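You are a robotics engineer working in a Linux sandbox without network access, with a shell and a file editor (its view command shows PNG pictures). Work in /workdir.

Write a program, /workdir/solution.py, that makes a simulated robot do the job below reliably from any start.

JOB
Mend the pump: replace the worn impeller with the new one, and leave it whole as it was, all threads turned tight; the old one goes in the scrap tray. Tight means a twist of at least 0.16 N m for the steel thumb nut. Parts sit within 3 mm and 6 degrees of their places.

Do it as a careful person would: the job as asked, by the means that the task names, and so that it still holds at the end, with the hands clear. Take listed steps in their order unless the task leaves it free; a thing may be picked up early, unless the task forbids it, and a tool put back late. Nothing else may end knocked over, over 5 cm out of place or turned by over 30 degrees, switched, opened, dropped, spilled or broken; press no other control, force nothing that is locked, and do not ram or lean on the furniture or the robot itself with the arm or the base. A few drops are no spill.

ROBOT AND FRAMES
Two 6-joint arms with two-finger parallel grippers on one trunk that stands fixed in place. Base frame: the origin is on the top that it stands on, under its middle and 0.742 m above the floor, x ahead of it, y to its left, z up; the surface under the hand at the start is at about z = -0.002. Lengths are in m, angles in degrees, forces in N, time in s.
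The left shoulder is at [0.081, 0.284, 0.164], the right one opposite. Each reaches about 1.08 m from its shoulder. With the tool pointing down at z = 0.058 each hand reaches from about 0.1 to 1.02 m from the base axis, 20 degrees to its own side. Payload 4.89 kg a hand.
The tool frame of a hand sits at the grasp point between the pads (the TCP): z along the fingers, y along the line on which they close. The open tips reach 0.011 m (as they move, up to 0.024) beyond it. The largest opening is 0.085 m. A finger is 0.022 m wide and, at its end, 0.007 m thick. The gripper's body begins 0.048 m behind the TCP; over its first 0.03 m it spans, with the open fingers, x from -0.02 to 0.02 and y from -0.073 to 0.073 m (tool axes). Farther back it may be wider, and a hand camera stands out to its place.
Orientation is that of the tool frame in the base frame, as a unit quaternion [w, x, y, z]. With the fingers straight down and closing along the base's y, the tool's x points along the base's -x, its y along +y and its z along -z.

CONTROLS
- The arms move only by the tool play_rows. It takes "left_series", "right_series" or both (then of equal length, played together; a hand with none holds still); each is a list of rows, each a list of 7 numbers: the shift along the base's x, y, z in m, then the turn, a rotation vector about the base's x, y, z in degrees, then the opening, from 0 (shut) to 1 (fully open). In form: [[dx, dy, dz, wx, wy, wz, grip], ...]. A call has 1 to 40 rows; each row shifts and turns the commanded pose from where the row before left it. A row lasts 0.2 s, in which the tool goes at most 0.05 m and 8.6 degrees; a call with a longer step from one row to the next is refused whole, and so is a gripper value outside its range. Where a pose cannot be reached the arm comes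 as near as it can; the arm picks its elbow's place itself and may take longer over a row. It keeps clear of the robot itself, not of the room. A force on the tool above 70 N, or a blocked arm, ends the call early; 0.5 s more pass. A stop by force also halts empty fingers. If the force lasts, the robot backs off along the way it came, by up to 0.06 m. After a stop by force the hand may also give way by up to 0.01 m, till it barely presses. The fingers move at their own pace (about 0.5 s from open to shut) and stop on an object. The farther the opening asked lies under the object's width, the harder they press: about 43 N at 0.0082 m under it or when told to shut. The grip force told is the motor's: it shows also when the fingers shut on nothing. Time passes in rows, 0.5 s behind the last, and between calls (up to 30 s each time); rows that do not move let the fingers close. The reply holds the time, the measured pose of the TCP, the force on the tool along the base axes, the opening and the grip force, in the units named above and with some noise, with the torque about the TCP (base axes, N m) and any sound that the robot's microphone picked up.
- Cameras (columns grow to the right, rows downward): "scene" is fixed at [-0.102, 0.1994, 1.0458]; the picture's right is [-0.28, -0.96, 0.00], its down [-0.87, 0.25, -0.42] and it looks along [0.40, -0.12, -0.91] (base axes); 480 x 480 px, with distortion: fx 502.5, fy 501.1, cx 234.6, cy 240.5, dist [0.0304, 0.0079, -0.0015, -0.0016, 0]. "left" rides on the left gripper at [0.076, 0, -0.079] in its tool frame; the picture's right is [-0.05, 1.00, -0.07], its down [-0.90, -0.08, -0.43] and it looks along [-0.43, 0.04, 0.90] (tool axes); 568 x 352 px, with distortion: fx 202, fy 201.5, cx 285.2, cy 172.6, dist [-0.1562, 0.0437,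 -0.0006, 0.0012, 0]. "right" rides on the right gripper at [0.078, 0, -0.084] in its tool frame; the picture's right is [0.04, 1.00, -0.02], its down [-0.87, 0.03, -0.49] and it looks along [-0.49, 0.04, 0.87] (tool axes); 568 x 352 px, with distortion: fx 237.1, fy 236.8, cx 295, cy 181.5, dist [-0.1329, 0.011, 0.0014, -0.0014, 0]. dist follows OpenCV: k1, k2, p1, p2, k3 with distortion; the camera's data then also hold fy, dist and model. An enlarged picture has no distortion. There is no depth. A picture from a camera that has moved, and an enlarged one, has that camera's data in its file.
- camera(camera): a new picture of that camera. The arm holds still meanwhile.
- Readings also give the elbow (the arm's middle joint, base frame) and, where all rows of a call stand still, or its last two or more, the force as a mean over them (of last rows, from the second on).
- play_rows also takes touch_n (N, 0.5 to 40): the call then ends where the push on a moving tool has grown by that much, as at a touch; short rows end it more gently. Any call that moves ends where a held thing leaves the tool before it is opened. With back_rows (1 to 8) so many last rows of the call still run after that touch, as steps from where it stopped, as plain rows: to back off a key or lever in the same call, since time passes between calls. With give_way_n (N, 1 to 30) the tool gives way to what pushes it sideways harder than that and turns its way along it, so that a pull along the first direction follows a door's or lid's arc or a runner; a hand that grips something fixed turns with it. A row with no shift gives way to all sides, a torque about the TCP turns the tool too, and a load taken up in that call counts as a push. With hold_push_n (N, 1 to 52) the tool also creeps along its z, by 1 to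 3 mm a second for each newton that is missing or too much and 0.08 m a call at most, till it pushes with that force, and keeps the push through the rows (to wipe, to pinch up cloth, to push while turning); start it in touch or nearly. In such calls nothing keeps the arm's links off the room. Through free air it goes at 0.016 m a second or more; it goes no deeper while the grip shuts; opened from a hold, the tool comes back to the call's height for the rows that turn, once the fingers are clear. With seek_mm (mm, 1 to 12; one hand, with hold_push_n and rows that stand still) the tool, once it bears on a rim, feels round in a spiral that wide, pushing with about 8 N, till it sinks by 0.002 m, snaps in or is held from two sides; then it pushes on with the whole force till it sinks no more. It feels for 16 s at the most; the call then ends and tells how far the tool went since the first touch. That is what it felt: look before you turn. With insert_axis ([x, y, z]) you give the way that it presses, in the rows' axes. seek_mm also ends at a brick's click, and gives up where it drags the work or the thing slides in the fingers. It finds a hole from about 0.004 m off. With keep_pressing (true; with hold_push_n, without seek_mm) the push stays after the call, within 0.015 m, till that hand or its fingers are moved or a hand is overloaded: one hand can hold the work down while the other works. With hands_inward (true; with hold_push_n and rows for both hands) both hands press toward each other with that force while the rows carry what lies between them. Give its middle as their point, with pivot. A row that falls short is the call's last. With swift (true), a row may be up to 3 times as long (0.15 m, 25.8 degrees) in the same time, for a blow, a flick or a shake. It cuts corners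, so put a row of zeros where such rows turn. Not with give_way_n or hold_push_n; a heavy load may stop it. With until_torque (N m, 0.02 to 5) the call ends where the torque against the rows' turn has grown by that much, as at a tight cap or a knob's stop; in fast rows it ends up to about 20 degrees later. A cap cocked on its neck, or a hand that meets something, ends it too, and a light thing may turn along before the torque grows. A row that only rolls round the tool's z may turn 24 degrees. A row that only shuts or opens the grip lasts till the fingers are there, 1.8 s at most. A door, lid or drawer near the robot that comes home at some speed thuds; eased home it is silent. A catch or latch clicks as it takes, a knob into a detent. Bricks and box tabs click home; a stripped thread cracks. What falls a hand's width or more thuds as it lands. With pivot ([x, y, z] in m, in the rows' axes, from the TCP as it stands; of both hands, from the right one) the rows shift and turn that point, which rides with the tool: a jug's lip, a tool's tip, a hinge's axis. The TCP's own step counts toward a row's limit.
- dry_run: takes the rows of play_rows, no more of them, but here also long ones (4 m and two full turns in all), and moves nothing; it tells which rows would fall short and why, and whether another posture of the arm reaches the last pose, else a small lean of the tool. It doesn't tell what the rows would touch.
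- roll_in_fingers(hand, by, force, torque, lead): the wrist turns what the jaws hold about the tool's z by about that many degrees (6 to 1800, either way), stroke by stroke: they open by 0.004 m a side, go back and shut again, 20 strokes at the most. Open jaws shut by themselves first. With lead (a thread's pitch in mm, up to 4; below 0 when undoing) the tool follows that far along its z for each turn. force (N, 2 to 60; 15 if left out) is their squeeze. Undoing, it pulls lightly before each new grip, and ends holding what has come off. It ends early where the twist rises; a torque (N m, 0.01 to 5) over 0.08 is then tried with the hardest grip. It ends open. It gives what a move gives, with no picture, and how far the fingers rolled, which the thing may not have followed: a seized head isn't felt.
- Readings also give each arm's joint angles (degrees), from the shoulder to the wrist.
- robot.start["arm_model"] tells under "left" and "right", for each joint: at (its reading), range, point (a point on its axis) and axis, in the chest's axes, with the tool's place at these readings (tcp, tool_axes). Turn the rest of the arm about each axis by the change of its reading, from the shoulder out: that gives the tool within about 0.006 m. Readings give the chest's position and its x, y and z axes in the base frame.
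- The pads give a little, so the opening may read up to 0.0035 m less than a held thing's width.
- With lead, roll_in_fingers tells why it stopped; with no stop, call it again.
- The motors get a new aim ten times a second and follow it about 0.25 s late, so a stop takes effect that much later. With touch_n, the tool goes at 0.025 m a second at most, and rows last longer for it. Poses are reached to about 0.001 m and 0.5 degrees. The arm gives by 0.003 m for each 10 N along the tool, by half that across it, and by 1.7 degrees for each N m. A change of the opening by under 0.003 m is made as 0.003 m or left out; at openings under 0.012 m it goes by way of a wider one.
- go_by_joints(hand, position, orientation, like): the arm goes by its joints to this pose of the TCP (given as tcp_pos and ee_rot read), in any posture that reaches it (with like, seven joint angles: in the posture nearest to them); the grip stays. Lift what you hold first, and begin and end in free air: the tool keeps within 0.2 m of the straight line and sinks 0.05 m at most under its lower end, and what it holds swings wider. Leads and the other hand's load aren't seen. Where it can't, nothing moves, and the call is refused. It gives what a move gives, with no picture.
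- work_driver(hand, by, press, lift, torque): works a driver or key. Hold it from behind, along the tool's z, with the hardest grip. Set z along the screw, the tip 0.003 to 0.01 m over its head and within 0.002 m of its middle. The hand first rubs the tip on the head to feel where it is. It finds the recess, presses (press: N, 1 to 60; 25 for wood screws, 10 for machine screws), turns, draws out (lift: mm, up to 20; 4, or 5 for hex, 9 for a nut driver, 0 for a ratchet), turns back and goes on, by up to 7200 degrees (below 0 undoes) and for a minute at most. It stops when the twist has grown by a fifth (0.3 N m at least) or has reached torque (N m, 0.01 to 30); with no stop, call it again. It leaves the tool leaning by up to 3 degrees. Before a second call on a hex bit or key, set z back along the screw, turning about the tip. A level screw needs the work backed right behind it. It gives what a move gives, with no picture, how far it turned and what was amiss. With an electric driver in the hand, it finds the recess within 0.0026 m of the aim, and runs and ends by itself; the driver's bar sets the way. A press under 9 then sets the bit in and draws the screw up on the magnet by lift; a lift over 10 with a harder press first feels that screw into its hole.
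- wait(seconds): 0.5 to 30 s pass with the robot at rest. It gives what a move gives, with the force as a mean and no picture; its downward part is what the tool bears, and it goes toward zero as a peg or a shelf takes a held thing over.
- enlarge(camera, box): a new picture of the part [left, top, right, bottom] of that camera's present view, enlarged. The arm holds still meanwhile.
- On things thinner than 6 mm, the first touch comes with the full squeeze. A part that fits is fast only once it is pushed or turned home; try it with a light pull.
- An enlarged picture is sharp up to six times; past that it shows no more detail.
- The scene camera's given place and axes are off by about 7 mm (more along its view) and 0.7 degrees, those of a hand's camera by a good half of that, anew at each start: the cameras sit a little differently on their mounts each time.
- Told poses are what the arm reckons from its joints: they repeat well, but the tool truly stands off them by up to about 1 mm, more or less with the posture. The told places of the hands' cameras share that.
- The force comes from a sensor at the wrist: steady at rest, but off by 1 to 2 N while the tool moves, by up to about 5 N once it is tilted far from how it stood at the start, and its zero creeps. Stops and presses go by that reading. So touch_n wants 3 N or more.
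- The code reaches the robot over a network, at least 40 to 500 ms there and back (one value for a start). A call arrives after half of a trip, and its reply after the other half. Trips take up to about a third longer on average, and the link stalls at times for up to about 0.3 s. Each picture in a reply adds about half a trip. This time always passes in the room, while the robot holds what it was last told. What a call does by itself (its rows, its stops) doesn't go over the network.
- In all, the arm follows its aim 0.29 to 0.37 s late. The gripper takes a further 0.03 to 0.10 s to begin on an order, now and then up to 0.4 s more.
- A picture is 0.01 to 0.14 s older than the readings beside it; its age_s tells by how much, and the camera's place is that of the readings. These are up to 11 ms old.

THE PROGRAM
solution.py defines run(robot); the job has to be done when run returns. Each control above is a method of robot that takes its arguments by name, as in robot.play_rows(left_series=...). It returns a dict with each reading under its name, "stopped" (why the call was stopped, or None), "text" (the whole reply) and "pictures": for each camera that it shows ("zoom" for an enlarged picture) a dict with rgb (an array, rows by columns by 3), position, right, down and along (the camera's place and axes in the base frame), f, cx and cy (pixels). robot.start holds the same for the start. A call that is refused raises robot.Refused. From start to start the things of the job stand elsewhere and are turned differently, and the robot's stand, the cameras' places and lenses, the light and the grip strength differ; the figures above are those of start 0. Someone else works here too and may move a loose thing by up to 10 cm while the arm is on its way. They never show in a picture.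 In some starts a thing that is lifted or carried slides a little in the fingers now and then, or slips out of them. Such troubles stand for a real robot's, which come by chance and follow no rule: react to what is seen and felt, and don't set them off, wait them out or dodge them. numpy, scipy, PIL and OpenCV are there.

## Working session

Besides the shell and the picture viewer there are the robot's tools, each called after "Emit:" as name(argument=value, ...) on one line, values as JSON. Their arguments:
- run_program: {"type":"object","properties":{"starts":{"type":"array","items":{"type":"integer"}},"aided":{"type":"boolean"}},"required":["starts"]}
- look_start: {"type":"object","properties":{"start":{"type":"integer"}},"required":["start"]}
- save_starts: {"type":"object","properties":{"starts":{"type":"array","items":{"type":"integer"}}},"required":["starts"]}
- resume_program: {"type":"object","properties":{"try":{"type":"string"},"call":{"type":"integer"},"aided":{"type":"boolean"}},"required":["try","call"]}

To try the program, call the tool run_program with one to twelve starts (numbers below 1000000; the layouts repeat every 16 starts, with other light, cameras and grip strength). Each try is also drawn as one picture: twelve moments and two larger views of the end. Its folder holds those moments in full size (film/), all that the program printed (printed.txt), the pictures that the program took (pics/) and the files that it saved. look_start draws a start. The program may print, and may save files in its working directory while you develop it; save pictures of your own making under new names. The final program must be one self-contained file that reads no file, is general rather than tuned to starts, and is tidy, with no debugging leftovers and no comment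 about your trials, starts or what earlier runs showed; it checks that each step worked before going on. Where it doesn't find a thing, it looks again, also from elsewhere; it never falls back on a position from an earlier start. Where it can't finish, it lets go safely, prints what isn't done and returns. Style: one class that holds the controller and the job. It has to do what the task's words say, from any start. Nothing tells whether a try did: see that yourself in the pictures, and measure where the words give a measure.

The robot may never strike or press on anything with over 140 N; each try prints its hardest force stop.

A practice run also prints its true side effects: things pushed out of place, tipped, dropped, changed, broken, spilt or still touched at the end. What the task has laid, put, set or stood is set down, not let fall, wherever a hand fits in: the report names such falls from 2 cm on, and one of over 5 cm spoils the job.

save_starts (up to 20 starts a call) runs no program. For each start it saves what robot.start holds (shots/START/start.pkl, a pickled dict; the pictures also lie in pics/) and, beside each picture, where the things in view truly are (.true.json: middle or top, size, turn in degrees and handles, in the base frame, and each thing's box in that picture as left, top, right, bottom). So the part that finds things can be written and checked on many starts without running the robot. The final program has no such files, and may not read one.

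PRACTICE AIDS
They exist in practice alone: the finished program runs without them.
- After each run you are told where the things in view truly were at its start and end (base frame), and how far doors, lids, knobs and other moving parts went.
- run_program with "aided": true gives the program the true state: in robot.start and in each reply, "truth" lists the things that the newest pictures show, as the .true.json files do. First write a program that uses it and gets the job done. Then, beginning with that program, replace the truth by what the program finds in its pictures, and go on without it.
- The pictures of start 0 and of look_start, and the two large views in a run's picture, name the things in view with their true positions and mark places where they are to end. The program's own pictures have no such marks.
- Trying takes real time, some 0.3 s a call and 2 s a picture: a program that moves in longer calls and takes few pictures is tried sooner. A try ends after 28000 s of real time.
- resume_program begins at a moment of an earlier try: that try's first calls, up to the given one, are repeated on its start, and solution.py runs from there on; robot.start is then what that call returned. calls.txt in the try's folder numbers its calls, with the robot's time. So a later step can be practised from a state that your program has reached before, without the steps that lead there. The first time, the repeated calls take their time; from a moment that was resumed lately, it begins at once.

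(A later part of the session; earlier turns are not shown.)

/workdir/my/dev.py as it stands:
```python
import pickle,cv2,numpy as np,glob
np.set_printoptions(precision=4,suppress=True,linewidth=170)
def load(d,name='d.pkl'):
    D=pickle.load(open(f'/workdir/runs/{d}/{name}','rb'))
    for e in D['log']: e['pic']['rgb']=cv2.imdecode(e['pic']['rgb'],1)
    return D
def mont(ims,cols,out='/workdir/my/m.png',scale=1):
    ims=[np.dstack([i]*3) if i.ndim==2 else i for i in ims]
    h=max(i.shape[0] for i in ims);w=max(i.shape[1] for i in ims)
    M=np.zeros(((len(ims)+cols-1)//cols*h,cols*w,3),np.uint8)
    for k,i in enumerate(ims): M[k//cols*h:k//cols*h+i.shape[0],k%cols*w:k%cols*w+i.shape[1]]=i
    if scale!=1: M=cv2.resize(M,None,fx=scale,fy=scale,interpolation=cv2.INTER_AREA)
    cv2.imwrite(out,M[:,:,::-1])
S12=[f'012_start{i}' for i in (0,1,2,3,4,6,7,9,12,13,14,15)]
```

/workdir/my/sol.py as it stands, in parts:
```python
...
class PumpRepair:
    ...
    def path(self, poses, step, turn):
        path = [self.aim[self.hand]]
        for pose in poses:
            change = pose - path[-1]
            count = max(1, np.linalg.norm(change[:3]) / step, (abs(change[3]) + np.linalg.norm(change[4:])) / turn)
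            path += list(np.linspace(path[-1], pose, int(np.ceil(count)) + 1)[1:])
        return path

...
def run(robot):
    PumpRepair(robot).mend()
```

Emit:
run_program(starts=[0,1,2,4], aided=true)

```text
start 0: the program ran to its end; ended at 937 s after 408 calls; force stops 0; side effects: none; picture: runs/016_start0/film.png
truly, at the start (base frame, m): new impeller middle [0.278, 0.082, 0.005], turned -20.0 degrees; pump housing middle [0.188, 0.055, 0.1], turned -93.0 degrees; steel thumb nut middle [0.24, 0.053, 0.115], turned 50.0 degrees; steel thumb nut middle [0.163, 0.102, 0.114], turned -93.0 degrees; steel thumb nut middle [0.159, 0.011, 0.115], turned -76.0 degrees; worn impeller middle [0.187, 0.055, 0.077], turned -93.0 degrees; scrap top [0.105, -0.167, 0.002], turned -174.0 degrees; leaflet middle [0.48, 0.113, 0.122], turned -86.0 degrees
truly, at the end (base frame, m): new impeller middle [0.187, 0.055, 0.077], turned -92.0 degrees; pump housing middle [0.24, 0.271, 0.033], turned -59.0 degrees; shaft cap middle [0.33, 0.046, 0.005], turned -31.0 degrees; steel thumb nut middle [0.282, 0.165, 0.005], turned 144.0 degrees; steel thumb nut middle [0.232, -0.043, 0.005], turned -15.0 degrees; steel thumb nut middle [0.3, -0.017, 0.005], turned -24.0 degrees; worn impeller middle [0.104, -0.168, 0.009], turned -160.0 degrees; scrap top [0.105, -0.167, 0.002], turned -174.0 degrees; leaflet middle [0.48, 0.113, 0.122], turned -86.0 degrees
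RuntimeError: the arm was stopped on its way (stopped in row 15 (right hand): the arm was blocked; the commanded pose is now the measured one)
 120  277.2  PRINT retry the thumb nut slipped out of the fingers
 173  578.4  PRINT retry the thumb nut slipped out of the fingers
 310  793.5  PRINT retry the new impeller cannot be gripped upright
 365  883.0  PRINT retry the new impeller is not on the pump

start 1: the program ran to its end; ended at 742 s after 286 calls; force stops 0; side effects: none; picture: runs/016_start1/film.png
truly, at the start (base frame, m): new impeller middle [0.348, 0.12, 0.004], turned 42.0 degrees; pump housing middle [0.189, 0.136, 0.1], turned -93.0 degrees; shaft cap middle [0.188, 0.136, 0.092], turned -93.0 degrees; steel thumb nut middle [0.242, 0.132, 0.114], turned -93.0 degrees; steel thumb nut middle [0.164, 0.184, 0.114], turned -93.0 degrees; steel thumb nut middle [0.159, 0.091, 0.114], turned -93.0 degrees; worn impeller middle [0.188, 0.136, 0.077], turned -93.0 degrees; scrap top [0.055, -0.148, 0.001], turned -54.0 degrees; leaflet middle [0.525, 0.164, 0.139], turned -96.0 degrees
truly, at the end (base frame, m): new impeller middle [0.348, 0.12, 0.004], turned 42.0 degrees; pump housing middle [0.301, -0.015, 0.033], turned -60.0 degrees; shaft cap middle [0.345, 0.18, 0.003], turned -89.0 degrees; steel thumb nut middle [0.174, -0.01, 0.003], turned 134.0 degrees; steel thumb nut middle [0.257, 0.256, 0.003], turned 118.0 degrees; steel thumb nut middle [0.303, 0.211, 0.003], turned 87.0 degrees; worn impeller middle [0.188, 0.136, 0.077], turned -93.0 degrees; scrap top [0.055, -0.148, 0.001], turned -54.0 degrees; leaflet middle [0.525, 0.164, 0.139], turned -96.0 degrees
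RuntimeError: the worn impeller is out of reach
 109  116.9  PRINT retry the thumb nut's stud is out of reach
 163  596.7  PRINT retry the thumb nut slipped out of the fingers
 258  708.2  PRINT retry the scrap tray is out of reach
 272  725.4  PRINT retry the worn impeller cannot be seen on the pump
 286  742.1  PRINT retry the worn impeller is out of reach

start 2: the program ran to its end; ended at 891 s after 353 calls; force stops 0; side effects: none; picture: runs/016_start2/film.png
truly, at the start (base frame, m): new impeller middle [0.306, -0.07, 0.007], turned 92.0 degrees; pump housing middle [0.202, 0.042, 0.1], turned -94.0 degrees; shaft cap middle [0.202, 0.042, 0.092], turned -94.0 degrees; steel thumb nut middle [0.253, 0.038, 0.115], turned 126.0 degrees; steel thumb nut middle [0.179, 0.089, 0.114], turned -94.0 degrees; steel thumb nut middle [0.172, -0.001, 0.114], turned 114.0 degrees; worn impeller middle [0.202, 0.042, 0.078], turned -94.0 degrees; scrap top [0.138, -0.171, 0.004], turned -97.0 degrees; leaflet middle [0.498, -0.001, 0.141], turned -92.0 degrees
truly, at the end (base frame, m): new impeller middle [0.269, -0.136, 0.007], turned 90.0 degrees; pump housing middle [0.225, 0.226, 0.035], turned -59.0 degrees; shaft cap middle [0.33, 0.001, 0.006], turned -121.0 degrees; steel thumb nut middle [0.344, 0.074, 0.006], turned -83.0 degrees; steel thumb nut middle [0.24, -0.076, 0.006], turned -69.0 degrees; steel thumb nut middle [0.298, 0.15, 0.006], turned -136.0 degrees; worn impeller middle [0.141, -0.17, 0.011], turned -70.0 degrees; scrap top [0.138, -0.171, 0.004], turned -97.0 degrees
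RuntimeError: the new impeller cannot be brought to its place
 222  676.5  PRINT retry the worn impeller cannot be seen on the pump
 235  693.1  PRINT retry the worn impeller cannot be seen on the pump
 304  806.0  PRINT retry the new impeller cannot be brought to its place
 331  851.2  PRINT retry the new impeller has slid in the fingers
 353  890.8  PRINT retry the new impeller cannot be brought to its place

start 4: the program ran to its end; ended at 837 s after 298 calls; force stops 0; side effects: none; picture: runs/016_start4/film.png
truly, at the start (base frame, m): new impeller middle [0.219, -0.209, 0.004], turned -141.0 degrees; pump housing middle [0.174, -0.08, 0.112], turned -94.0 degrees; steel thumb nut middle [0.233, -0.084, 0.13], turned -92.0 degrees; steel thumb nut middle [0.147, -0.025, 0.129], turned -179.0 degrees; steel thumb nut middle [0.14, -0.129, 0.128], turned -94.0 degrees; scrap top [0.012, -0.21, 0.0], turned -94.0 degrees; leaflet middle [0.433, -0.144, 0.121], turned -92.0 degrees
truly, at the end (base frame, m): new impeller middle [0.219, -0.209, 0.004], turned -141.0 degrees; pump housing middle [0.226, 0.195, 0.036], turned -60.0 degrees; shaft cap middle [0.285, -0.165, 0.003], turned -151.0 degrees; steel thumb nut middle [0.161, 0.089, 0.003], turned -31.0 degrees; steel thumb nut middle [0.227, 0.072, 0.003], turned 29.0 degrees; steel thumb nut middle [0.282, 0.046, 0.003], turned -67.0 degrees; worn impeller middle [0.173, -0.079, 0.086], turned -94.0 degrees; scrap top [0.012, -0.21, 0.0], turned -94.0 degrees; leaflet middle [0.433, -0.144, 0.121], turned -92.0 degrees
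RuntimeError: the scrap tray is out of reach
 248  828.5  PRINT retry the scrap tray is out of reach
 271  832.3  PRINT retry the scrap tray is out of reach
 298  837.0  PRINT retry the scrap tray is out of reach
```

```bash
cd /workdir && cat > lg <<'E'
#!/bin/sh
# lg run from to [width]
awk -v a=$2 -v b=$3 '$1+0>=a && $1+0<=b' /workdir/runs/$1/log.txt | sed -e 's/   */ /g' -e 's/\[ /[/g' -e 's/steel thumb nut/nut/' -e 's/thumb nut/nut/' | cut -c1-${4:-170}
E
chmod +x lg; ./lg 016_start0 113 143; echo ....; ./lg 016_start0 168 200; echo ....; ./lg 016_start1 158 190
```

```text
 113 255.5 . roll 0 {'by': -1800, 'force': 30, 'torque': 0.8, 'lead': -0.8} [0.1628 0.1022 0.1379 397.8121] F [-0.4, 0.6, 0.4] Tz 0.0 o 0.034 g 0.0 ['fingers rolled: -890
 114 260.5 . play 21 [0.163 0.1021 0.1381 227.797 ] F [-0.2, 0.4, 0.4] Tz 0.02 o 0.034 g 0.0 
 115 261.9 . play 3 [0.163 0.1022 0.1382 227.9017] F [-0.1, 0.3, 0.0] Tz 0.02 o 0.034 g 0.0 
 116 271.1 . roll 0 {'by': -1800, 'force': 30, 'torque': 0.8, 'lead': -0.8} [0.1631 0.1021 0.1433 397.8121] F [0.1, 0.6, -0.3] Tz 0.01 o 0.0224 g 42.8 ['fingers rolled: -
 117 271.1 TRUE nut (0.163, 0.102, 0.123) 57.0 0 rel [-0.1 -0.1 -20.3]
 117 271.1 < find_face <face s0.81 f0.98 z0.9936 [0.163 0.1024 0.1304]>
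 118 273.5 . play 7 [0.1628 0.1022 0.1635 397.8121] F [-0.2, 0.4, -0.1] Tz 0.0 o 0.0224 g 43.0 
 118 273.5 < unscrew <nut hand [0.163 0.1024 0.1304] y-2.8>
 118 273.5 > put_aside 
 118 273.5 > parking <nut hand [0.163 0.1024 0.1304] y-2.8>, False
 119 273.5 < parking [0.2397 -0.06 0.0234 300. 0. 0. ] <nut hand [0.163 0.1024 0.1304] y-2.8>
 119 273.5 > set_down [0.2397 -0.06 0.0234 300. 0. 0. ], bench
 120 277.2 . play 15 [0.2393 -0.06 0.1629 300.2544] F [-0.2, 0.4, 0.4] Tz 0.01 o 0.0 g 35.1 ['heard: thud', 'stopped in row 14: the held thing left the tool']
 120 277.2 !! set_down LookupError('the nut slipped out of the fingers')
 120 277.2 !! put_aside LookupError('the nut slipped out of the fingers')
 120 277.2 !! remove LookupError('the nut slipped out of the fingers')
 120 277.2 PRINT retry the nut slipped out of the fingers
 120 277.2 > remove <nut lost [0.2393 -0.06 0.1629] y-2.8>
 120 277.2 > find <nut lost [0.2393 -0.06 0.1629] y-2.8>
 120 277.2 > survey 0.0000
 121 280.8 . play 14 [0.3419 -0.292 0.3707 270. ] F [-0.3, 1.1, -0.1] Tz 0.06 o 0.0 g 34.4 
 122 280.8 TRUE nut (0.232, -0.043, 0.005) -15.0 0 rel [-109.9 249. -365.7]
 123 283.0 . play 6 [0.3014 -0.2078 0.3828 270.1628] F [-0.5, 0.4, -0.2] Tz 0.03 o 0.0 g 34.5 
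 125 285.4 . play 7 [0.1718 -0.1088 0.3823 270.0813] F [-0.3, 0.8, 0.3] Tz 0.03 o 0.0 g 34.8 
 127 287.8 . play 7 [0.322 -0.027 0.3907 270. ] F [-0.4, 0.4, -0.5] Tz 0.01 o 0.0 g 34.5 
 129 290.4 . play 8 [0.1713 0.0731 0.3906 270. ] F [0.3, 0.4, 0.1] Tz 0.0 o 0.0 g 34.7 
 131 292.8 . play 7 [0.3221 0.1285 0.3952 270. ] F [-0.4, 0.5, -0.3] Tz 0.0 o 0.0 g 34.5 
 133 295.0 . play 6 [0.2019 0.1672 0.4181 269.9183] F [0.8, 0.3, 1.1] Tz 0.02 o 0.0 g 34.4 
 134 295.0 > map_bench 
 134 295.0 < find_tray (0.8003, [0.105 -0.168 0.0222], 5)
 134 295.0 > sight <nut lost [0.234 -0.042 0.0104] y-2.8>, 0.0160
 136 300.4 . play 18 [0.2342 -0.0409 0.1618 330.0929] F [-0.3, 0.1, 0.0] Tz 0.0 o 0.0 g 34.6 
 137 300.4 < find_face <face s0.90 f0.98 z0.9929 [0.2316 -0.0425 0.0104]>
 139 304.7 . play 15 [0.2352 -0.0412 0.1618 240.1006] F [0.0, 0.8, 0.2] Tz 0.01 o 0.0 g 34.2 
 140 304.7 < find_face <face s0.64 f0.59 z0.9903 [0.2317 -0.0427 0.0104]>
 140 304.7 < sight True <nut lost [0.2317 -0.0426 0.0106] y-2.8>
 140 304.7 < find <nut bench [0.2317 -0.0426 0.0106] y-2.8>
 140 304.7 < remove <nut bench [0.2317 -0.0426 0.0106] y-2.8>
 140 304.7 > remove <nut pump [0.1585 0.011 0.1196] y-2.8>
 140 304.7 > parking <nut pump [0.1585 0.011 0.1196] y-2.8>
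 141 304.7 < parking [0.3 -0.015 0.0234 300. 0. 0. ] <nut pump [0.1585 0.011 0.1196] y-2.8>
 141 304.7 > unscrew <nut pump [0.1585 0.011 0.1196] y-2.8>
 143 307.7 . play 5 [0.1582 0.0111 0.1512 228.0064] F [-0.1, 0.5, 0.4] Tz 0.01 o 0.032 g 0.1 
....
 168 565.3 . roll 0 {'by': -1800, 'force': 30, 'torque': 0.8, 'lead': -0.8} [0.2402 0.0532 0.1399 387.6556] F [-0.3, 0.8, -0.2] Tz -0.01 o 0.0224 g 43.2 ['fingers rolled:
 169 565.3 TRUE nut (0.24, 0.053, 0.123) 7.0 0 rel [-0.2 -0.2 -16.9]
 169 565.3 TRUE nut (0.3, -0.017, 0.005) -24.0 0 rel [59.8 -70.2 -134.9]
 169 565.3 < find_face <face s0.78 f0.95 z1.0283 [0.2371 0.0518 0.127 ]>
 170 567.7 . play 7 [0.24 0.0529 0.1606 387.6556] F [-0.6, 0.8, 0.0] Tz 0.0 o 0.0224 g 42.5 
 170 567.7 < unscrew <nut hand [0.2371 0.0518 0.127 ] y-2.8>
 170 567.7 > put_aside 
 170 567.7 > parking <nut hand [0.2371 0.0518 0.127 ] y-2.8>, False
 171 567.7 < parking [0.2816 0.1651 0.0234 180. 0. 0. ] <nut hand [0.2371 0.0518 0.127 ] y-2.8>
 171 567.7 > set_down [0.2816 0.1651 0.0234 180. 0. 0. ], bench
 172 574.6 . play 29 [0.2819 0.165 0.0975 180.2292] F [-0.5, 0.8, 0.1] Tz 0.02 o 0.0224 g 42.6 
 173 578.4 . play 16 {'touch_n': 5} [0.2823 0.1653 0.0357 180.2292] F [-0.8, 0.6, 0.7] Tz 0.02 o 0.0 g 33.9 ['stopped in row 16: the held thing left the tool']
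 173 578.4 !! set_down LookupError('the nut slipped out of the fingers')
 173 578.4 !! put_aside LookupError('the nut slipped out of the fingers')
 173 578.4 !! remove LookupError('the nut slipped out of the fingers')
 173 578.4 PRINT retry the nut slipped out of the fingers
 173 578.4 > remove <nut lost [0.2823 0.1653 0.0357] y-2.8>
 173 578.4 > find <nut lost [0.2823 0.1653 0.0357] y-2.8>
 173 578.4 > survey 0.0000
 174 584.0 . play 24 [0.3407 -0.2911 0.3705 270.1656] F [-0.8, 1.6, -0.2] Tz 0.09 o 0.0 g 33.7 
 175 584.0 TRUE nut (0.282, 0.165, 0.005) 144.0 0 rel [-58.7 456.1 -365.5]
 176 586.2 . play 6 [0.3015 -0.2081 0.3824 269.8372] F [0.1, 0.5, 0.2] Tz 0.02 o 0.0 g 34.1 
 178 588.6 . play 7 [0.171 -0.1083 0.3818 269.8372] F [-0.4, 0.8, 0.0] Tz 0.04 o 0.0 g 34.0 
 180 591.0 . play 7 [0.3213 -0.0267 0.3908 269.8379] F [-0.5, 0.9, 0.3] Tz 0.01 o 0.0 g 34.2 
 182 593.6 . play 8 [0.1712 0.074 0.3908 269.8379] F [0.2, 0.5, 0.3] Tz 0.01 o 0.0 g 33.7 
 184 596.0 . play 7 [0.321 0.1287 0.395 269.8379] F [-0.5, 0.9, 0.0] Tz 0.01 o 0.0 g 33.6 
 186 598.2 . play 6 [0.2012 0.1674 0.418 269.755 ] F [0.1, -0.5, 1.2] Tz 0.0 o 0.0 g 33.7 
 187 598.2 > map_bench 
 187 598.2 < find_tray (0.8043, [0.105 -0.168 0.0222], 5)
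 187 598.2 > sight <nut lost [0.282 0.168 0.0104] y-2.8>, 0.0160
 189 603.5 . play 18 [0.2817 0.1691 0.1622 329.9822] F [-0.3, 0.7, 0.9] Tz 0.01 o 0.0 g 33.9 
 190 603.5 < find_face <face s0.90 f0.98 z0.9924 [0.2819 0.1651 0.0104]>
 192 607.8 . play 15 [0.2834 0.1686 0.1618 240.2572] F [0.2, 0.8, 0.1] Tz 0.01 o 0.0 g 33.8 
 193 607.8 < find_face <face s0.72 f0.47 z0.9873 [0.2821 0.1653 0.0104]>
 193 607.8 < sight True <nut lost [0.282 0.1651 0.011 ] y-2.8>
 193 607.8 < find <nut bench [0.282 0.1651 0.011 ] y-2.8>
 193 607.8 < remove <nut bench [0.282 0.1651 0.011 ] y-2.8>
 193 607.8 > remove <housing pump [0.1872 0.0551 0.135 ] y-2.8>
 193 607.8 > parking <housing pump [0.1872 0.0551 0.135 ] y-2.8>
 194 607.8 < parking [0.24 0.27 0.0686 240. 0. 0. ] <housing pump [0.1872 0.0551 0.135 ] y-2.8>
 194 607.8 > pull_off <housing pump [0.1872 0.0551 0.135 ] y-2.8>
 194 607.8 > sight <housing pump [0.1872 0.0551 0.135 ] y-2.8>
 196 612.6 . play 16 [0.1876 0.0572 0.22 330.2036] F [-0.1, 0.6, 0.7] Tz 0.01 o 0.0 g 33.7 
 197 612.6 < find_face <face s0.98 f0.96 z1.0085 [0.187 0.0553 0.135 ]>
 199 616.8 . play 15 [0.1885 0.0563 0.2197 239.845 ] F [0.0, 0.9, 0.2] Tz 0.02 o 0.0 g 34.0 
 200 616.8 < find_face <face s0.97 f0.96 z1.0084 [0.1869 0.0552 0.135 ]>
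 200 616.8 < find_ears (0.5248, -3.2500)
 200 616.8 < find_ears (0.4802, -3.2500)
 200 616.8 < sight True <housing pump [0.1869 0.0553 0.1348] y-3.2>
....
 158 582.7 . roll 0 {'by': -1800, 'force': 30, 'torque': 0.8, 'lead': -0.8} [0.2412 0.1327 0.1414 284.7022] F [0.1, 1.5, -1.7] Tz 0.02 o 0.0227 g 32.9 ['fingers rolled: -
 159 582.7 TRUE nut (0.242, 0.133, 0.124) -15.0 0 rel [0.8 0.3 -17.4]
 159 582.7 TRUE nut (0.303, 0.211, 0.003) 87.0 0 rel [61.8 78.3 -138.4]
 159 582.7 < find_face <face s0.80 f0.89 z1.0076 [0.2409 0.1345 0.1286]>
 160 585.1 . play 7 [0.241 0.1328 0.1619 284.7022] F [0.2, 0.6, -1.4] Tz 0.02 o 0.0227 g 33.0 
 160 585.1 < unscrew <nut hand [0.2409 0.1345 0.1286] y-3.5>
 160 585.1 > put_aside 
 160 585.1 > parking <nut hand [0.2409 0.1345 0.1286] y-3.5>, False
 161 585.1 < parking [0.1666 -0.0141 0.0223 30. 0. 0. ] <nut hand [0.2409 0.1345 0.1286] y-3.5>
 161 585.1 > set_down [0.1666 -0.0141 0.0223 30. 0. 0. ], bench
 162 592.9 . play 34 [0.1672 -0.0132 0.0974 29.7964] F [-0.5, 0.9, -1.3] Tz 0.04 o 0.0224 g 33.0 
 163 596.7 . play 16 {'touch_n': 5} [0.1673 -0.0132 0.0344 29.9071] F [0.5, 1.0, -0.5] Tz 0.03 o 0.0 g 26.5 ['stopped in row 16: the held thing left the tool']
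 163 596.7 !! set_down LookupError('the nut slipped out of the fingers')
 163 596.7 !! put_aside LookupError('the nut slipped out of the fingers')
 163 596.7 !! remove LookupError('the nut slipped out of the fingers')
 163 596.7 PRINT retry the nut slipped out of the fingers
 163 596.7 > remove <nut lost [0.1673 -0.0132 0.0344] y-3.5>
 163 596.7 > find <nut lost [0.1673 -0.0132 0.0344] y-3.5>
 163 596.7 > survey 0.0000
 164 601.7 . play 21 [0.3408 0.2855 0.3742 90.1656] F [-0.4, 0.1, -0.9] Tz 0.01 o 0.0 g 26.9 
 165 601.7 TRUE nut (0.174, -0.01, 0.003) 134.0 0 rel [-166.8 -295.5 -371.2]
 166 603.8 . play 6 [0.3011 0.2022 0.3866 90.0813] F [0.2, 0.8, -0.7] Tz 0.03 o 0.0 g 26.8 
 168 606.1 . play 7 [0.171 0.102 0.387 90. ] F [0.9, 0.1, -0.9] Tz 0.04 o 0.0 g 26.9 
 170 608.4 . play 7 [0.3215 0.0207 0.3953 90. ] F [-0.6, 1.5, -0.4] Tz 0.01 o 0.0 g 26.8 
 172 610.9 . play 8 [0.1713 -0.0793 0.396 90. ] F [-0.1, 1.8, -0.8] Tz 0.02 o 0.0 g 26.6 
 174 613.2 . play 7 [0.3215 -0.134 0.4007 90. ] F [-0.8, 0.5, -1.0] Tz 0.02 o 0.0 g 26.5 
 176 615.3 . play 6 [0.201 -0.1707 0.4245 90.0817] F [-0.6, 1.6, -0.6] Tz 0.02 o 0.0 g 26.4 
 177 615.3 > map_bench 
 177 615.3 < find_tray (0.7979, [0.054 -0.147 0.0211], 125)
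 177 615.3 > sight <nut lost [0.171 -0.012 0.0095] y-3.5>, 0.0160
 179 620.5 . play 18 [0.1661 -0.0152 0.1702 30.269 ] F [0.2, 1.0, 0.0] Tz 0.02 o 0.0 g 26.4 
 180 620.5 < find_face <face s0.90 f0.81 z0.9860 [0.1727 -0.0098 0.0095]>
 182 624.6 . play 15 [0.1748 -0.0168 0.1702 119.8994] F [0.1, 0.6, -0.5] Tz 0.01 o 0.0 g 27.0 
 183 624.6 < find_face <face s0.55 f0.36 z0.9776 [0.1733 -0.0096 0.0095]>
 185 629.1 . play 17 [0.1191 -0.0437 0.1513 30.064 ] F [0.1, 1.7, -0.2] Tz -0.01 o 0.0 g 26.5 
 186 629.1 < find_face <face s0.78 f0.66 z0.9902 [0.173 -0.0097 0.0095]>
 186 629.1 < sight True <nut lost [0.173 -0.0097 0.0104] y-3.5>
 186 629.1 < find <nut bench [0.173 -0.0097 0.0104] y-3.5>
 186 629.1 < remove <nut bench [0.173 -0.0097 0.0104] y-3.5>
 186 629.1 > remove <housing pump [0.1879 0.1357 0.1358] y-3.5>
 186 629.1 > parking <housing pump [0.1879 0.1357 0.1358] y-3.5>
 187 629.1 < parking [0.3 -0.015 0.0681 120. 0. 0. ] <housing pump [0.1879 0.1357 0.1358] y-3.5>
 187 629.1 > pull_off <housing pump [0.1879 0.1357 0.1358] y-3.5>
 187 629.1 > sight <housing pump [0.1879 0.1357 0.1358] y-3.5>
 189 632.5 . play 10 [0.1827 0.1312 0.2269 29.9071] F [-0.1, 0.5, -0.8] Tz 0.01 o 0.0 g 26.2 
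 190 632.5 < find_face <face s0.97 f0.90 z0.9900 [0.187 0.1358 0.1358]>
```

```bash
cd /workdir && ./lg 016_start0 222 420 190 | grep -v "play [678] .* o 0.0[0-9]* g\|find_tray\|map_bench\|parking\|> sight" | awk '$1<250 || ($1>=250 && $1<266) || $1>285' | head -190
```

```text
 223 653.6 . play 15 [0.1882 0.056 0.183 240.1006] F [-0.1, 0.7, 0.3] Tz 0.02 o 0.0396 g 0.0 
 224 653.6 < find_face <face s0.90 f0.95 z1.0187 [0.1869 0.055 0.0975]>
 224 653.6 < sight True <shaft cap pump [0.187 0.0552 0.0971] y-2.8>
 226 656.0 . play 4 [0.187 0.0558 0.1291 237.3856] F [0.0, 0.2, 0.3] Tz 0.02 o 0.0248 g 0.1 
 227 657.8 . play 5 {'touch_n': 5} [0.1868 0.0554 0.1107 237.3856] F [-0.1, 0.8, 0.5] Tz 0.02 o 0.0248 g 0.0 
 228 658.8 . play 1 [0.1869 0.0557 0.1097 237.3856] F [-0.2, 0.4, 0.7] Tz 0.03 o 0.0248 g 0.1 
 229 660.1 . play 3 [0.1869 0.0556 0.1097 237.3856] F [-0.3, 0.3, 0.5] Tz 0.02 o 0.0248 g 0.1 
 230 661.5 . play 2 [0.1873 0.0555 0.1099 237.4861] F [2.1, -0.3, 1.0] Tz 0.03 o 0.0148 g 42.3 
 231 661.5 < find_face <face s0.62 f0.29 z0.9529 [0.187 0.0551 0.0971]>
 232 666.7 . play 21 [0.1868 0.0559 0.1494 237.3856] F [-0.4, 0.5, -0.3] Tz -0.02 o 0.0148 g 42.7 ['heard: pop']
 232 666.7 > still_square <shaft cap hand [0.187 0.0552 0.0971] y-2.8>
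 233 667.7 . play 1 [0.1868 0.0559 0.1492 237.3856] F [-0.6, 0.3, -0.3] Tz -0.01 o 0.0148 g 43.1 
 234 667.7 TRUE shaft cap (0.187, 0.055, 0.131) -93.0 0 rel [0.2 -0.9 -18.2]
 234 667.7 < find_face <face s0.64 f0.24 z0.9568 [0.1863 0.0551 0.1364]>
 234 667.7 < still_square False <shaft cap hand [0.187 0.0552 0.0971] y-2.8>
 234 667.7 < pull_off <shaft cap hand [0.187 0.0552 0.0971] y-2.8>
 234 667.7 > put_aside 
 235 667.7 > set_down [0.3298 0.0454 0.0233 300. 0. 0. ], bench
 236 671.3 . play 11 [0.3299 0.0464 0.0965 300.0978] F [0.0, 0.4, 0.2] Tz 0.03 o 0.0148 g 42.9 
 237 675.2 . play 16 {'touch_n': 5} [0.3298 0.0463 0.0352 300.0978] F [-0.5, 0.6, 0.7] Tz 0.03 o 0.0148 g 42.7 
 238 678.9 . play 20 {'touch_n': 4} [0.3298 0.0466 0.023 300.0978] F [-0.2, 0.5, 0.9] Tz 0.01 o 0.0148 g 42.7 ['stopped in row 15: touch']
 239 680.3 . play 2 [0.3298 0.0466 0.023 300.0978] F [-0.1, 0.5, 0.5] Tz 0.02 o 0.0245 g 0.1 
 240 681.6 . play 3 [0.3294 0.0457 0.0496 300.0978] F [0.1, 0.9, 0.0] Tz 0.0 o 0.0248 g 0.0 
 240 681.6 < remove <shaft cap bench [0.33 0.0461 0.0104] y59.9>
 240 681.6 > scrap <worn impeller pump [0.187 0.0554 0.0841] y-2.8>
 240 681.6 > tray_pose <worn impeller pump [0.187 0.0554 0.0841] y-2.8>
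 241 681.6 < tray_pose [0.105 -0.168 0.0253 230. 0. 0. ] <worn impeller pump [0.187 0.0554 0.0841] y-2.8>
 241 681.6 > pull_off <worn impeller pump [0.187 0.0554 0.0841] y-2.8>
 243 684.9 . play 10 [0.1865 0.0561 0.1692 330.0929] F [0.0, 0.3, -0.1] Tz 0.02 o 0.0245 g 0.0 
 244 684.9 < find_face <face s0.46 f0.58 z1.0735 [0.1868 0.0554 0.0841]>
 246 689.2 . play 15 [0.1873 0.0548 0.1696 240.2572] F [-0.5, 0.5, 0.4] Tz 0.01 o 0.0248 g 0.1 
 247 689.2 < find_face <face s0.44 f0.55 z1.0567 [0.1871 0.0552 0.0841]>
 247 689.2 < find_vanes (0.5804, 27.5000)
 249 694.0 . play 17 [0.139 0.0833 0.1524 329.8244] F [-0.4, 0.6, 0.4] Tz 0.02 o 0.0245 g 0.1 
 250 694.0 < find_face <face s0.70 f0.62 z1.0067 [0.1872 0.0553 0.0841]>
 250 694.0 < find_vanes (0.5863, 27.5000)
 250 694.0 < find_vanes (0.5860, 27.5000)
 250 694.0 < find_vanes (0.5963, 27.5000)
 250 694.0 < sight True <worn impeller pump [0.1871 0.0553 0.0839] y27.5>
 254 700.0 . play 1 [0.1855 0.0552 0.0924 297.483 ] F [0.2, 0.5, 0.6] Tz 0.02 o 0.0524 g 0.0 
 255 700.9 . play 1 [0.1866 0.055 0.0926 297.483 ] F [-0.5, 0.6, 0.0] Tz 0.02 o 0.0524 g 0.0 
 256 702.3 . play 3 [0.1866 0.055 0.0926 297.483 ] F [-0.2, 0.5, 0.0] Tz 0.02 o 0.0524 g 0.1 
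 257 703.6 . play 2 [0.1869 0.0556 0.0934 297.483 ] F [-0.6, -0.2, 3.3] Tz 0.01 o 0.0423 g 42.7 
 258 703.6 < find_face <face s0.41 f0.47 z1.0324 [0.1868 0.0553 0.0839]>
 258 703.6 < find_vanes (0.4497, 30.5000)
 259 708.9 . play 21 [0.1867 0.0559 0.1322 297.483 ] F [-0.1, 0.2, -0.1] Tz -0.03 o 0.0423 g 43.0 
 259 708.9 > still_square <worn impeller hand [0.1868 0.0553 0.0839] y27.5>
 260 709.8 . play 1 [0.1867 0.0559 0.1322 297.483 ] F [-0.3, 0.4, -0.3] Tz -0.02 o 0.0423 g 42.2 
 261 709.8 TRUE worn impeller (0.187, 0.055, 0.115) -93.0 0 rel [0.3 -0.9 -17.2]
 261 709.8 < find_face <face s0.72 f0.91 z1.0216 [0.1868 0.0554 0.1227]>
 261 709.8 < find_vanes (0.4656, 30.5000)
 261 709.8 < still_square True <worn impeller hand [0.1868 0.0553 0.0839] y27.5>
 261 709.8 < pull_off <worn impeller hand [0.1868 0.0553 0.0839] y27.5>
 261 709.8 > tray_pose <worn impeller hand [0.1868 0.0553 0.0839] y27.5>
 262 709.8 < tray_pose [0.1053 -0.1679 0.026 230. 0. 0. ] <worn impeller hand [0.1868 0.0553 0.0839] y27.5>
 262 709.8 > set_down [0.1053 -0.1679 0.026 230. 0. 0. ], tray
 263 713.6 . play 12 [0.1037 -0.1684 0.0969 230.1584] F [-0.5, 0.6, 0.5] Tz 0.03 o 0.0423 g 42.5 
 264 717.4 . play 15 {'touch_n': 5} [0.1038 -0.1677 0.038 230.0546] F [-0.1, 0.6, 0.4] Tz 0.0 o 0.0423 g 42.1 
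 265 720.9 . play 21 {'touch_n': 4} [0.1039 -0.168 0.0266 230.0546] F [-0.9, 0.4, 2.0] Tz -0.01 o 0.0423 g 42.1 ['stopped in row 14: touch']
 286 751.7 . play 15 [0.1054 -0.1675 0.1619 239.7456] F [-0.3, 0.7, 0.3] Tz 0.01 o 0.0532 g 0.1 
 287 751.7 < find_face <face s0.79 f0.83 z1.0215 [0.1035 -0.1683 0.0165]>
 287 751.7 < find_vanes (0.7516, 19.5000)
 287 751.7 < find_vanes (0.6741, 19.5000)
 287 751.7 < find_vanes (0.7822, 19.5000)
 287 751.7 < sight True <worn impeller tray [0.1034 -0.1683 0.0167] y19.5>
 287 751.7 < scrap <worn impeller tray [0.1034 -0.1683 0.0167] y19.5>
 287 751.7 > fit_impeller <new impeller bench [0.278 0.0818 0.0128] y39.0>
 287 751.7 > fetch <new impeller bench [0.278 0.0818 0.0128] y39.0>
 287 751.7 > find <new impeller bench [0.278 0.0818 0.0128] y39.0>
 289 756.0 . play 15 [0.2782 0.0832 0.1622 329.9822] F [-0.2, 0.4, -0.3] Tz 0.01 o 0.0532 g 0.0 
 290 756.0 < find_face <face s0.79 f0.86 z1.0185 [0.278 0.0821 0.0128]>
 290 756.0 < find_vanes (0.6581, 39.5000)
 292 760.4 . play 15 [0.2788 0.0819 0.1618 240.1006] F [0.0, 0.2, 0.3] Tz 0.01 o 0.0532 g 0.1 
 293 760.4 < find_face <face s0.77 f0.87 z1.0187 [0.2782 0.0822 0.0128]>
 293 760.4 < find_vanes (0.6574, 39.0000)
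 293 760.4 < find_vanes (0.6662, 39.5000)
 293 760.4 < find_vanes (0.6474, 39.0000)
 293 760.4 < sight True <new impeller bench [0.2781 0.0821 0.0131] y39.5>
 293 760.4 < find <new impeller bench [0.2781 0.0821 0.0131] y39.5>
 293 760.4 > pick_up <new impeller bench [0.2781 0.0821 0.0131] y39.5>
 295 766.1 . play 21 [0.2831 0.0835 0.096 369.3737] F [0.1, 0.6, 0.6] Tz 0.05 o 0.0532 g 0.0 
 296 770.7 . play 19 {'touch_n': 5} [0.2831 0.0835 0.0243 369.3737] F [0.2, 0.3, 0.2] Tz 0.04 o 0.0532 g 0.1 
 297 771.7 . play 1 [0.2831 0.0835 0.0232 369.3737] F [0.6, 0.5, 0.6] Tz 0.04 o 0.0532 g 0.0 
 298 772.6 . play 1 [0.2831 0.0835 0.0232 369.3737] F [0.2, 0.6, 0.6] Tz 0.05 o 0.0532 g 0.1 
 299 773.6 . play 1 [0.284 0.083 0.0233 369.3737] F [0.2, 0.7, 0.5] Tz 0.05 o 0.0532 g 0.1 
 300 775.0 . play 3 [0.284 0.083 0.0233 369.3737] F [0.4, 0.5, 0.7] Tz 0.05 o 0.0532 g 0.1 
 301 775.0 < find_face <face s0.74 f0.77 z1.0194 [0.2787 0.0822 0.0131]>
 301 775.0 < find_vanes (0.4751, 35.5000)
 302 777.2 . play 2 [0.284 0.083 0.0235 369.4889] F [0.0, 0.1, 0.6] Tz 0.04 o 0.0423 g 42.6 
 303 777.2 < find_face <face s0.74 f0.77 z1.0243 [0.278 0.0824 0.0127]>
 303 777.2 < find_vanes (0.4653, 35.0000)
 304 778.9 . play 3 [0.2839 0.0831 0.0432 369.4889] F [0.3, 0.1, -0.2] Tz 0.0 o 0.0423 g 42.6 
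 304 778.9 < pick_up <new impeller hand [0.278 0.0824 0.0127] y39.5>
 304 778.9 > put_aside 
 305 778.9 > set_down [0.1197 -0.066 0.0234 270. 15. -0. ], bench
 306 784.0 . play 20 [0.1184 -0.0661 0.0968 270. ] F [-0.2, 0.1, 0.6] Tz 0.0 o 0.0423 g 42.6 
 307 787.9 . play 16 {'touch_n': 5} [0.1188 -0.0656 0.034 270.1635] F [-0.2, -0.4, 0.8] Tz -0.01 o 0.0423 g 42.7 
 308 790.8 . play 20 {'touch_n': 4} [0.1186 -0.0656 0.0267 270.1635] F [0.1, 0.0, 1.7] Tz 0.0 o 0.0423 g 43.1 ['stopped in row 11: touch']
 309 792.1 . play 2 [0.1186 -0.0656 0.0267 270.0817] F [0.5, 0.0, 0.9] Tz 0.0 o 0.0532 g 0.0 
 310 793.5 . play 3 [0.119 -0.0655 0.0551 270.0817] F [0.1, 0.0, -0.1] Tz -0.02 o 0.0532 g 0.1 
 310 793.5 !! fetch LookupError('the new impeller cannot be gripped upright')
 310 793.5 !! fit_impeller LookupError('the new impeller cannot be gripped upright')
 310 793.5 PRINT retry the new impeller cannot be gripped upright
 310 793.5 > fit_impeller <new impeller bench [0.1189 -0.0596 0.0125] y-59.8>
 310 793.5 > fetch <new impeller bench [0.1189 -0.0596 0.0125] y-59.8>
 310 793.5 > find <new impeller bench [0.1189 -0.0596 0.0125] y-59.8>
 312 797.8 . play 16 [0.1187 -0.0587 0.1623 329.731 ] F [-0.5, 0.5, 0.5] Tz 0.0 o 0.0532 g 0.0 
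 313 797.8 TRUE new impeller (0.119, -0.06, 0.005) -120.0 0 rel [0.3 -1.3 -157.3]
 313 797.8 < find_face <face s0.78 f0.87 z1.0209 [0.1188 -0.0591 0.0125]>
 313 797.8 < find_vanes (0.6441, 0.0000)
 315 802.1 . play 15 [0.1203 -0.0593 0.1623 240.0015] F [-0.3, 0.4, -0.4] Tz 0.02 o 0.0532 g 0.0 
 316 802.1 < find_face <face s0.78 f0.88 z1.0203 [0.1188 -0.0595 0.0125]>
 316 802.1 < find_vanes (0.6888, 1.0000)
 316 802.1 < find_vanes (0.5473, 1.5000)
 316 802.1 < find_vanes (0.8602, 0.0000)
 316 802.1 < sight True <new impeller bench [0.1188 -0.0593 0.0124] y0.0>
 316 802.1 < find <new impeller bench [0.1188 -0.0593 0.0124] y0.0>
 316 802.1 > pick_up <new impeller bench [0.1188 -0.0593 0.0124] y0.0>
 319 809.4 . play 19 {'touch_n': 5} [0.1184 -0.0592 0.021 209.7964] F [0.0, 0.3, 0.0] Tz 0.03 o 0.0532 g 0.1 
 320 810.4 . play 1 [0.1182 -0.0592 0.0198 209.7964] F [0.1, 0.4, 0.4] Tz 0.02 o 0.0532 g 0.2 
 321 811.8 . play 3 [0.1182 -0.0593 0.0198 209.7964] F [-0.1, 0.4, 0.6] Tz 0.02 o 0.0532 g 0.1 
 322 811.8 < find_face <face s0.76 f0.81 z1.0240 [0.119 -0.0592 0.0124]>
 322 811.8 < find_vanes (0.4810, 57.0000)
 323 814.0 . play 2 [0.1181 -0.0593 0.02 209.7964] F [-0.2, 0.0, 0.2] Tz 0.01 o 0.0432 g 43.1 
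 324 814.0 TRUE new impeller (0.119, -0.059, 0.006) -120.0 0 rel [0.9 0.3 -14. ]
 324 814.0 < find_face <face s0.78 f0.76 z1.0224 [0.1185 -0.0589 0.0126]>
 324 814.0 < find_vanes (0.4745, 3.5000)
 325 815.7 . play 3 [0.118 -0.0594 0.0402 209.7964] F [0.0, 0.3, -0.5] Tz -0.01 o 0.0432 g 43.0 
 325 815.7 < pick_up <new impeller hand [0.1185 -0.0589 0.0126] y0.0>
 325 815.7 < fetch True <new impeller hand [0.1185 -0.0589 0.0126] y0.0>
 325 815.7 > slip_over <new impeller hand [0.1185 -0.0589 0.0126] y0.0>, 0.1076, (237.2491, 297.2491, 177.2491, 357.2491), 22
 329 821.3 . play 1 [0.1871 0.0547 0.116 236.974 ] F [0.3, 0.8, 0.3] Tz 0.03 o 0.0432 g 42.1 
 330 822.7 . play 3 [0.187 0.0548 0.116 236.974 ] F [0.3, 1.0, 0.3] Tz 0.02 o 0.0432 g 42.7 
 330 822.7 > still_square <new impeller hand [0.1185 -0.0589 0.0126] y0.0>
 331 823.7 . play 1 [0.187 0.0548 0.116 236.974 ] F [0.0, 0.7, 0.1] Tz 0.02 o 0.0432 g 42.1 
 332 823.7 TRUE new impeller (0.187, 0.055, 0.101) -93.0 0 rel [0. 0.2 -15. ]
 332 823.7 < find_face <face s0.67 f0.84 z1.0217 [0.1871 0.0551 0.1086]>
 332 823.7 < find_vanes (0.4460, 30.5000)
 332 823.7 < still_square True <new impeller hand [0.1185 -0.0589 0.0126] y0.0>
 333 825.8 . play 37 {'touch_n': 5} [0.1871 0.0549 0.1141 236.974 ] F [0.1, 0.4, 0.3] Tz 0.02 o 0.0432 g 42.8 ['stopped in row 6: touch']
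 334 835.4 . play 10 {'hold_push_n': 22, 'seek_mm': 3} [0.1871 0.055 0.0916 237.4861] F [-0.1, 1.0, 1.0] Tz 0.05 o 0.0432 g 42.0 ['the right tool went since the first touch: [0.0, -0.0001, -
 335 836.8 . play 3 [0.1871 0.055 0.0916 237.4861] F [-0.1, 0.6, 0.1] Tz 0.04 o 0.0432 g 43.1 
 336 839.5 . play 13 {'touch_n': 22} [0.1871 0.0551 0.0916 237.4861] F [0.5, 1.1, 1.8] Tz 0.05 o 0.0432 g 42.5 ['stopped in row 10: touch']
 337 840.9 . play 3 [0.1871 0.0551 0.0916 237.4861] F [0.3, 1.1, 0.7] Tz 0.03 o 0.0432 g 42.9 
 337 840.9 < slip_over <new impeller hand [0.1185 -0.0589 0.0126] y0.0>
 338 842.4 . play 2 [0.1871 0.0551 0.0915 237.4861] F [-0.2, 0.7, 0.6] Tz 0.03 o 0.0529 g 0.1 
 339 843.8 . play 3 [0.1871 0.0547 0.1196 237.4861] F [-0.2, 0.3, -0.1] Tz 0.01 o 0.0529 g 0.1 
 339 843.8 > press_home <new impeller pump [0.1873 0.0557 0.0842] y27.7>, 0.0090, 48
 341 847.4 . play 4 [0.1869 0.0555 0.1114 237.4861] F [-0.4, 0.9, 0.1] Tz 0.02 o 0.0083 g 0.1 
 342 848.7 . play 3 [0.1869 0.0555 0.1114 237.4861] F [-0.1, 0.8, 0.2] Tz 0.03 o 0.0083 g 0.1 
 343 850.7 . play 15 {'touch_n': 5} [0.1869 0.0556 0.1086 237.4861] F [-0.2, 0.8, 0.9] Tz 0.03 o 0.0083 g 0.0 ['stopped in row 7: touch']
 344 854.5 . play 15 {'hold_push_n': 48} [0.1867 0.0558 0.1081 237.4861] F [-6.4, -11.1, 47.2] Tz 0.02 o 0.0092 g 2.2 
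 345 855.8 . play 3 [0.1867 0.0558 0.1081 237.4861] F [-6.4, -10.6, 46.4] Tz 0.01 o 0.0092 g 1.9 
 346 857.6 . play 5 [0.1867 0.0555 0.1084 237.4861] F [2.6, 2.0, 15.4] Tz 0.02 o 0.0083 g 0.0 
 347 859.0 . play 3 [0.1866 0.0555 0.1084 237.4861] F [2.3, 1.9, 15.1] Tz 0.03 o 0.0083 g 0.0 
 348 860.1 . play 2 [0.1864 0.055 0.1085 237.4861] F [0.2, 2.1, 5.5] Tz 0.03 o 0.0083 g 0.5 
 349 861.5 . play 3 [0.1865 0.055 0.1085 237.4861] F [0.2, 1.9, 5.3] Tz 0.03 o 0.0083 g 0.6 
 350 862.5 . play 1 [0.1865 0.0549 0.1086 237.4861] F [0.4, 2.4, 3.6] Tz 0.02 o 0.0083 g 0.0 
 351 863.9 . play 3 [0.1865 0.0549 0.1086 237.4861] F [0.6, 2.6, 3.4] Tz 0.01 o 0.0083 g 0.0 
 352 864.8 . play 1 [0.1864 0.0539 0.1087 237.4861] F [0.3, 0.9, 0.9] Tz 0.03 o 0.0083 g 0.2 
 353 866.2 . play 3 [0.1863 0.0543 0.1295 237.4861] F [-0.1, 0.6, -0.4] Tz 0.0 o 0.0083 g 0.0 
 353 866.2 < press_home <new impeller pump [0.1873 0.0557 0.0842] y27.7>
 353 866.2 > check_seat <new impeller pump [0.1873 0.0557 0.0842] y27.7>
 355 870.4 . play 16 [0.187 0.0565 0.1719 329.731 ] F [0.1, 0.7, -0.3] Tz 0.0 o 0.0083 g 0.1 
 356 870.4 TRUE new impeller (0.187, 0.055, 0.077) -92.0 0 rel [0. -1.5 -94.9]
 356 870.4 < find_face <face s0.46 f0.39 z1.0202 [0.188 0.0549 0.0861]>
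 358 874.7 . play 15 [0.1882 0.0553 0.1719 239.7456] F [-0.3, 0.2, -0.2] Tz 0.01 o 0.0083 g 0.1 
 359 874.7 < find_face <face s0.43 f0.58 z1.0720 [0.1869 0.0546 0.0861]>
 361 879.3 . play 17 [0.1401 0.0842 0.1543 329.7128] F [-0.2, 0.8, -0.2] Tz 0.01 o 0.0083 g 0.1 
 362 879.3 < find_face <face s0.64 f0.69 z1.0033 [0.1872 0.0554 0.0861]>
 362 879.3 < find_vanes (0.6983, 28.0000)
 364 883.0 . play 12 [0.2038 -0.0029 0.1722 284.7929] F [-0.3, 0.7, -0.4] Tz 0.01 o 0.0083 g 0.0 
 365 883.0 < find_face <face s0.34 f0.38 z1.0201 [0.1876 0.054 0.0861]>
 365 883.0 < sight False <new impeller pump [0.187 0.0554 0.0861] y27.7>
 365 883.0 !! check_seat LookupError('the new impeller is not on the pump')
 365 883.0 !! fit_impeller LookupError('the new impeller is not on the pump')
 365 883.0 PRINT retry the new impeller is not on the pump
 365 883.0 > fit_impeller <new impeller lost [0.187 0.0554 0.0861] y27.7>
 365 883.0 > fetch <new impeller lost [0.187 0.0554 0.0861] y27.7>
 365 883.0 > find <new impeller lost [0.187 0.0554 0.0861] y27.7>
 367 886.3 . play 10 [0.1866 0.0568 0.1727 329.731 ] F [-0.3, 0.5, 0.5] Tz -0.01 o 0.0083 g 0.0 
 368 886.3 < find_face <face s0.47 f0.40 z1.0116 [0.1885 0.0543 0.0871]>
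 370 890.6 . play 15 [0.188 0.0556 0.1725 239.5892] F [0.3, 0.8, -0.1] Tz 0.02 o 0.0083 g 0.0 
 371 890.6 < find_face <face s0.46 f0.64 z1.0656 [0.1864 0.0544 0.0871]>
 373 895.2 . play 17 [0.1404 0.0844 0.1556 329.8244] F [-0.1, 0.7, 0.4] Tz 0.02 o 0.0083 g 0.0 
 374 895.2 < find_face <face s0.68 f0.54 z0.9949 [0.1871 0.0553 0.0871]>
 374 895.2 < find_vanes (0.6866, 28.0000)
 376 899.0 . play 12 [0.2024 -0.0024 0.1728 284.6321] F [-0.1, 1.0, -0.5] Tz 0.01 o 0.0083 g 0.1 
 377 900.3 . play 3 [0.2043 -0.0039 0.1729 285.1143] F [0.5, 0.7, -0.1] Tz 0.01 o 0.0083 g 0.1 
 378 900.3 < find_face <face s0.35 f0.31 z1.0507 [0.1875 0.0536 0.0871]>
```

```bash
cd /workdir && cat > my/pm.py <<'E'
import sys; sys.path.insert(0,'/workdir/my')
from dev import *
cols=int(sys.argv[1]); scale=float(sys.argv[2]); ims=[]
for a in sys.argv[3:]:
    if 'start' in a: L={e['n']:e for e in load(a)['log']}; run=a
    else:
        im=L[int(a)]['pic']['rgb'].copy(); cv2.putText(im,run[4:]+' '+a,(4,22),0,0.7,(255,255,0),2); ims.append(im)
mont(ims,cols,scale=scale)
E
python3 my/pm.py 3 0.75 016_start0 117 224 231 234 244 250 258 324 332 179 140 356; ./lg 016_start0 379 420 150 | grep -v "find_tray\|map_bench\|play [678] .* o 0.0[0-9]* g" | head -40
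```

```text
 380 903.7 . play 10 [0.1883 0.0562 0.1831 329.731 ] F [0.2, 0.1, -0.6] Tz 0.02 o 0.0083 g 0.0 
 381 903.7 < find_face <face s0.47 f0.38 z0.9455 [0.1917 0.0525 0.0971]>
 383 908.0 . play 15 [0.1889 0.0554 0.1828 240.2572] F [0.0, 0.4, -0.3] Tz 0.02 o 0.0083 g 0.0 
 384 908.0 < find_face <face s0.45 f0.66 z1.0075 [0.1847 0.0513 0.0971]>
 384 908.0 < find_vanes (0.5539, 27.5000)
 386 912.7 . play 17 [0.1404 0.0831 0.1649 330.1893] F [0.2, 0.9, 0.1] Tz -0.02 o 0.0083 g 0.0 
 387 912.7 < find_face <face s0.56 f0.88 z1.0157 [0.1867 0.0555 0.0971]>
 387 912.7 < find_vanes (0.7218, 27.5000)
 387 912.7 < sight False <new impeller lost [0.187 0.0554 0.0971] y27.7>
 387 912.7 > survey 0.0000
 388 917.1 . play 17 [0.3407 -0.2919 0.3714 270. ] F [-0.2, 1.7, -0.6] Tz 0.06 o 0.0083 g 0.1 
 401 931.3 > sight <new impeller lost [-0.021 -0.342 0.0125] y27.7>, 0.0160
 402 931.3 . dry right hand would fall short: row 5, 6, 7 (row 5: the arm can't take that pose from this posture; short by 0.047 m and 5.0 degrees;
 403 931.3 . dry right hand would fall short: row 5, 6, 7 (row 5: the arm can't take that pose from this posture; short by 0.051 m and 3.0 degrees;
 404 931.3 . dry right hand would fall short: row 5, 6, 7 (row 5: the arm can't take that pose from this posture; short by 0.047 m and 2.0 degrees;
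 405 931.3 . dry right hand would fall short: row 5, 6, 7 (row 5: the arm can't take that pose from this posture; short by 0.053 m and 7.0 degrees;
 406 931.3 . dry right hand would fall short: row 5, 6, 7 (row 5: the arm can't take that pose from this posture; short by 0.047 m and 9.0 degrees;
 408 936.9 . play 23 [-0.0511 -0.2839 0.4174 326.2698] F [0.2, 0.6, -0.4] Tz 0.0 o 0.0083 g 0.1 ['the right upper arm leant on something, up to 84 N',
 408 936.9 !! sight RuntimeError('the arm was stopped on its way (stopped in row 15 (right hand): the arm was blocked; the commanded pose is now the m
 408 936.9 !! find RuntimeError('the arm was stopped on its way (stopped in row 15 (right hand): the arm was blocked; the commanded pose is now the me
 408 936.9 !! fetch RuntimeError('the arm was stopped on its way (stopped in row 15 (right hand): the arm was blocked; the commanded pose is now the m
 408 936.9 !! fit_impeller RuntimeError('the arm was stopped on its way (stopped in row 15 (right hand): the arm was blocked; the commanded pose is no
 408 936.9 !! mend RuntimeError('the arm was stopped on its way (stopped in row 15 (right hand): the arm was blocked; the commanded pose is now the me
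 408 936.9 Traceback (most recent call last):
 408 936.9 cpu 18.455573138 wall 874.6555824279785
```

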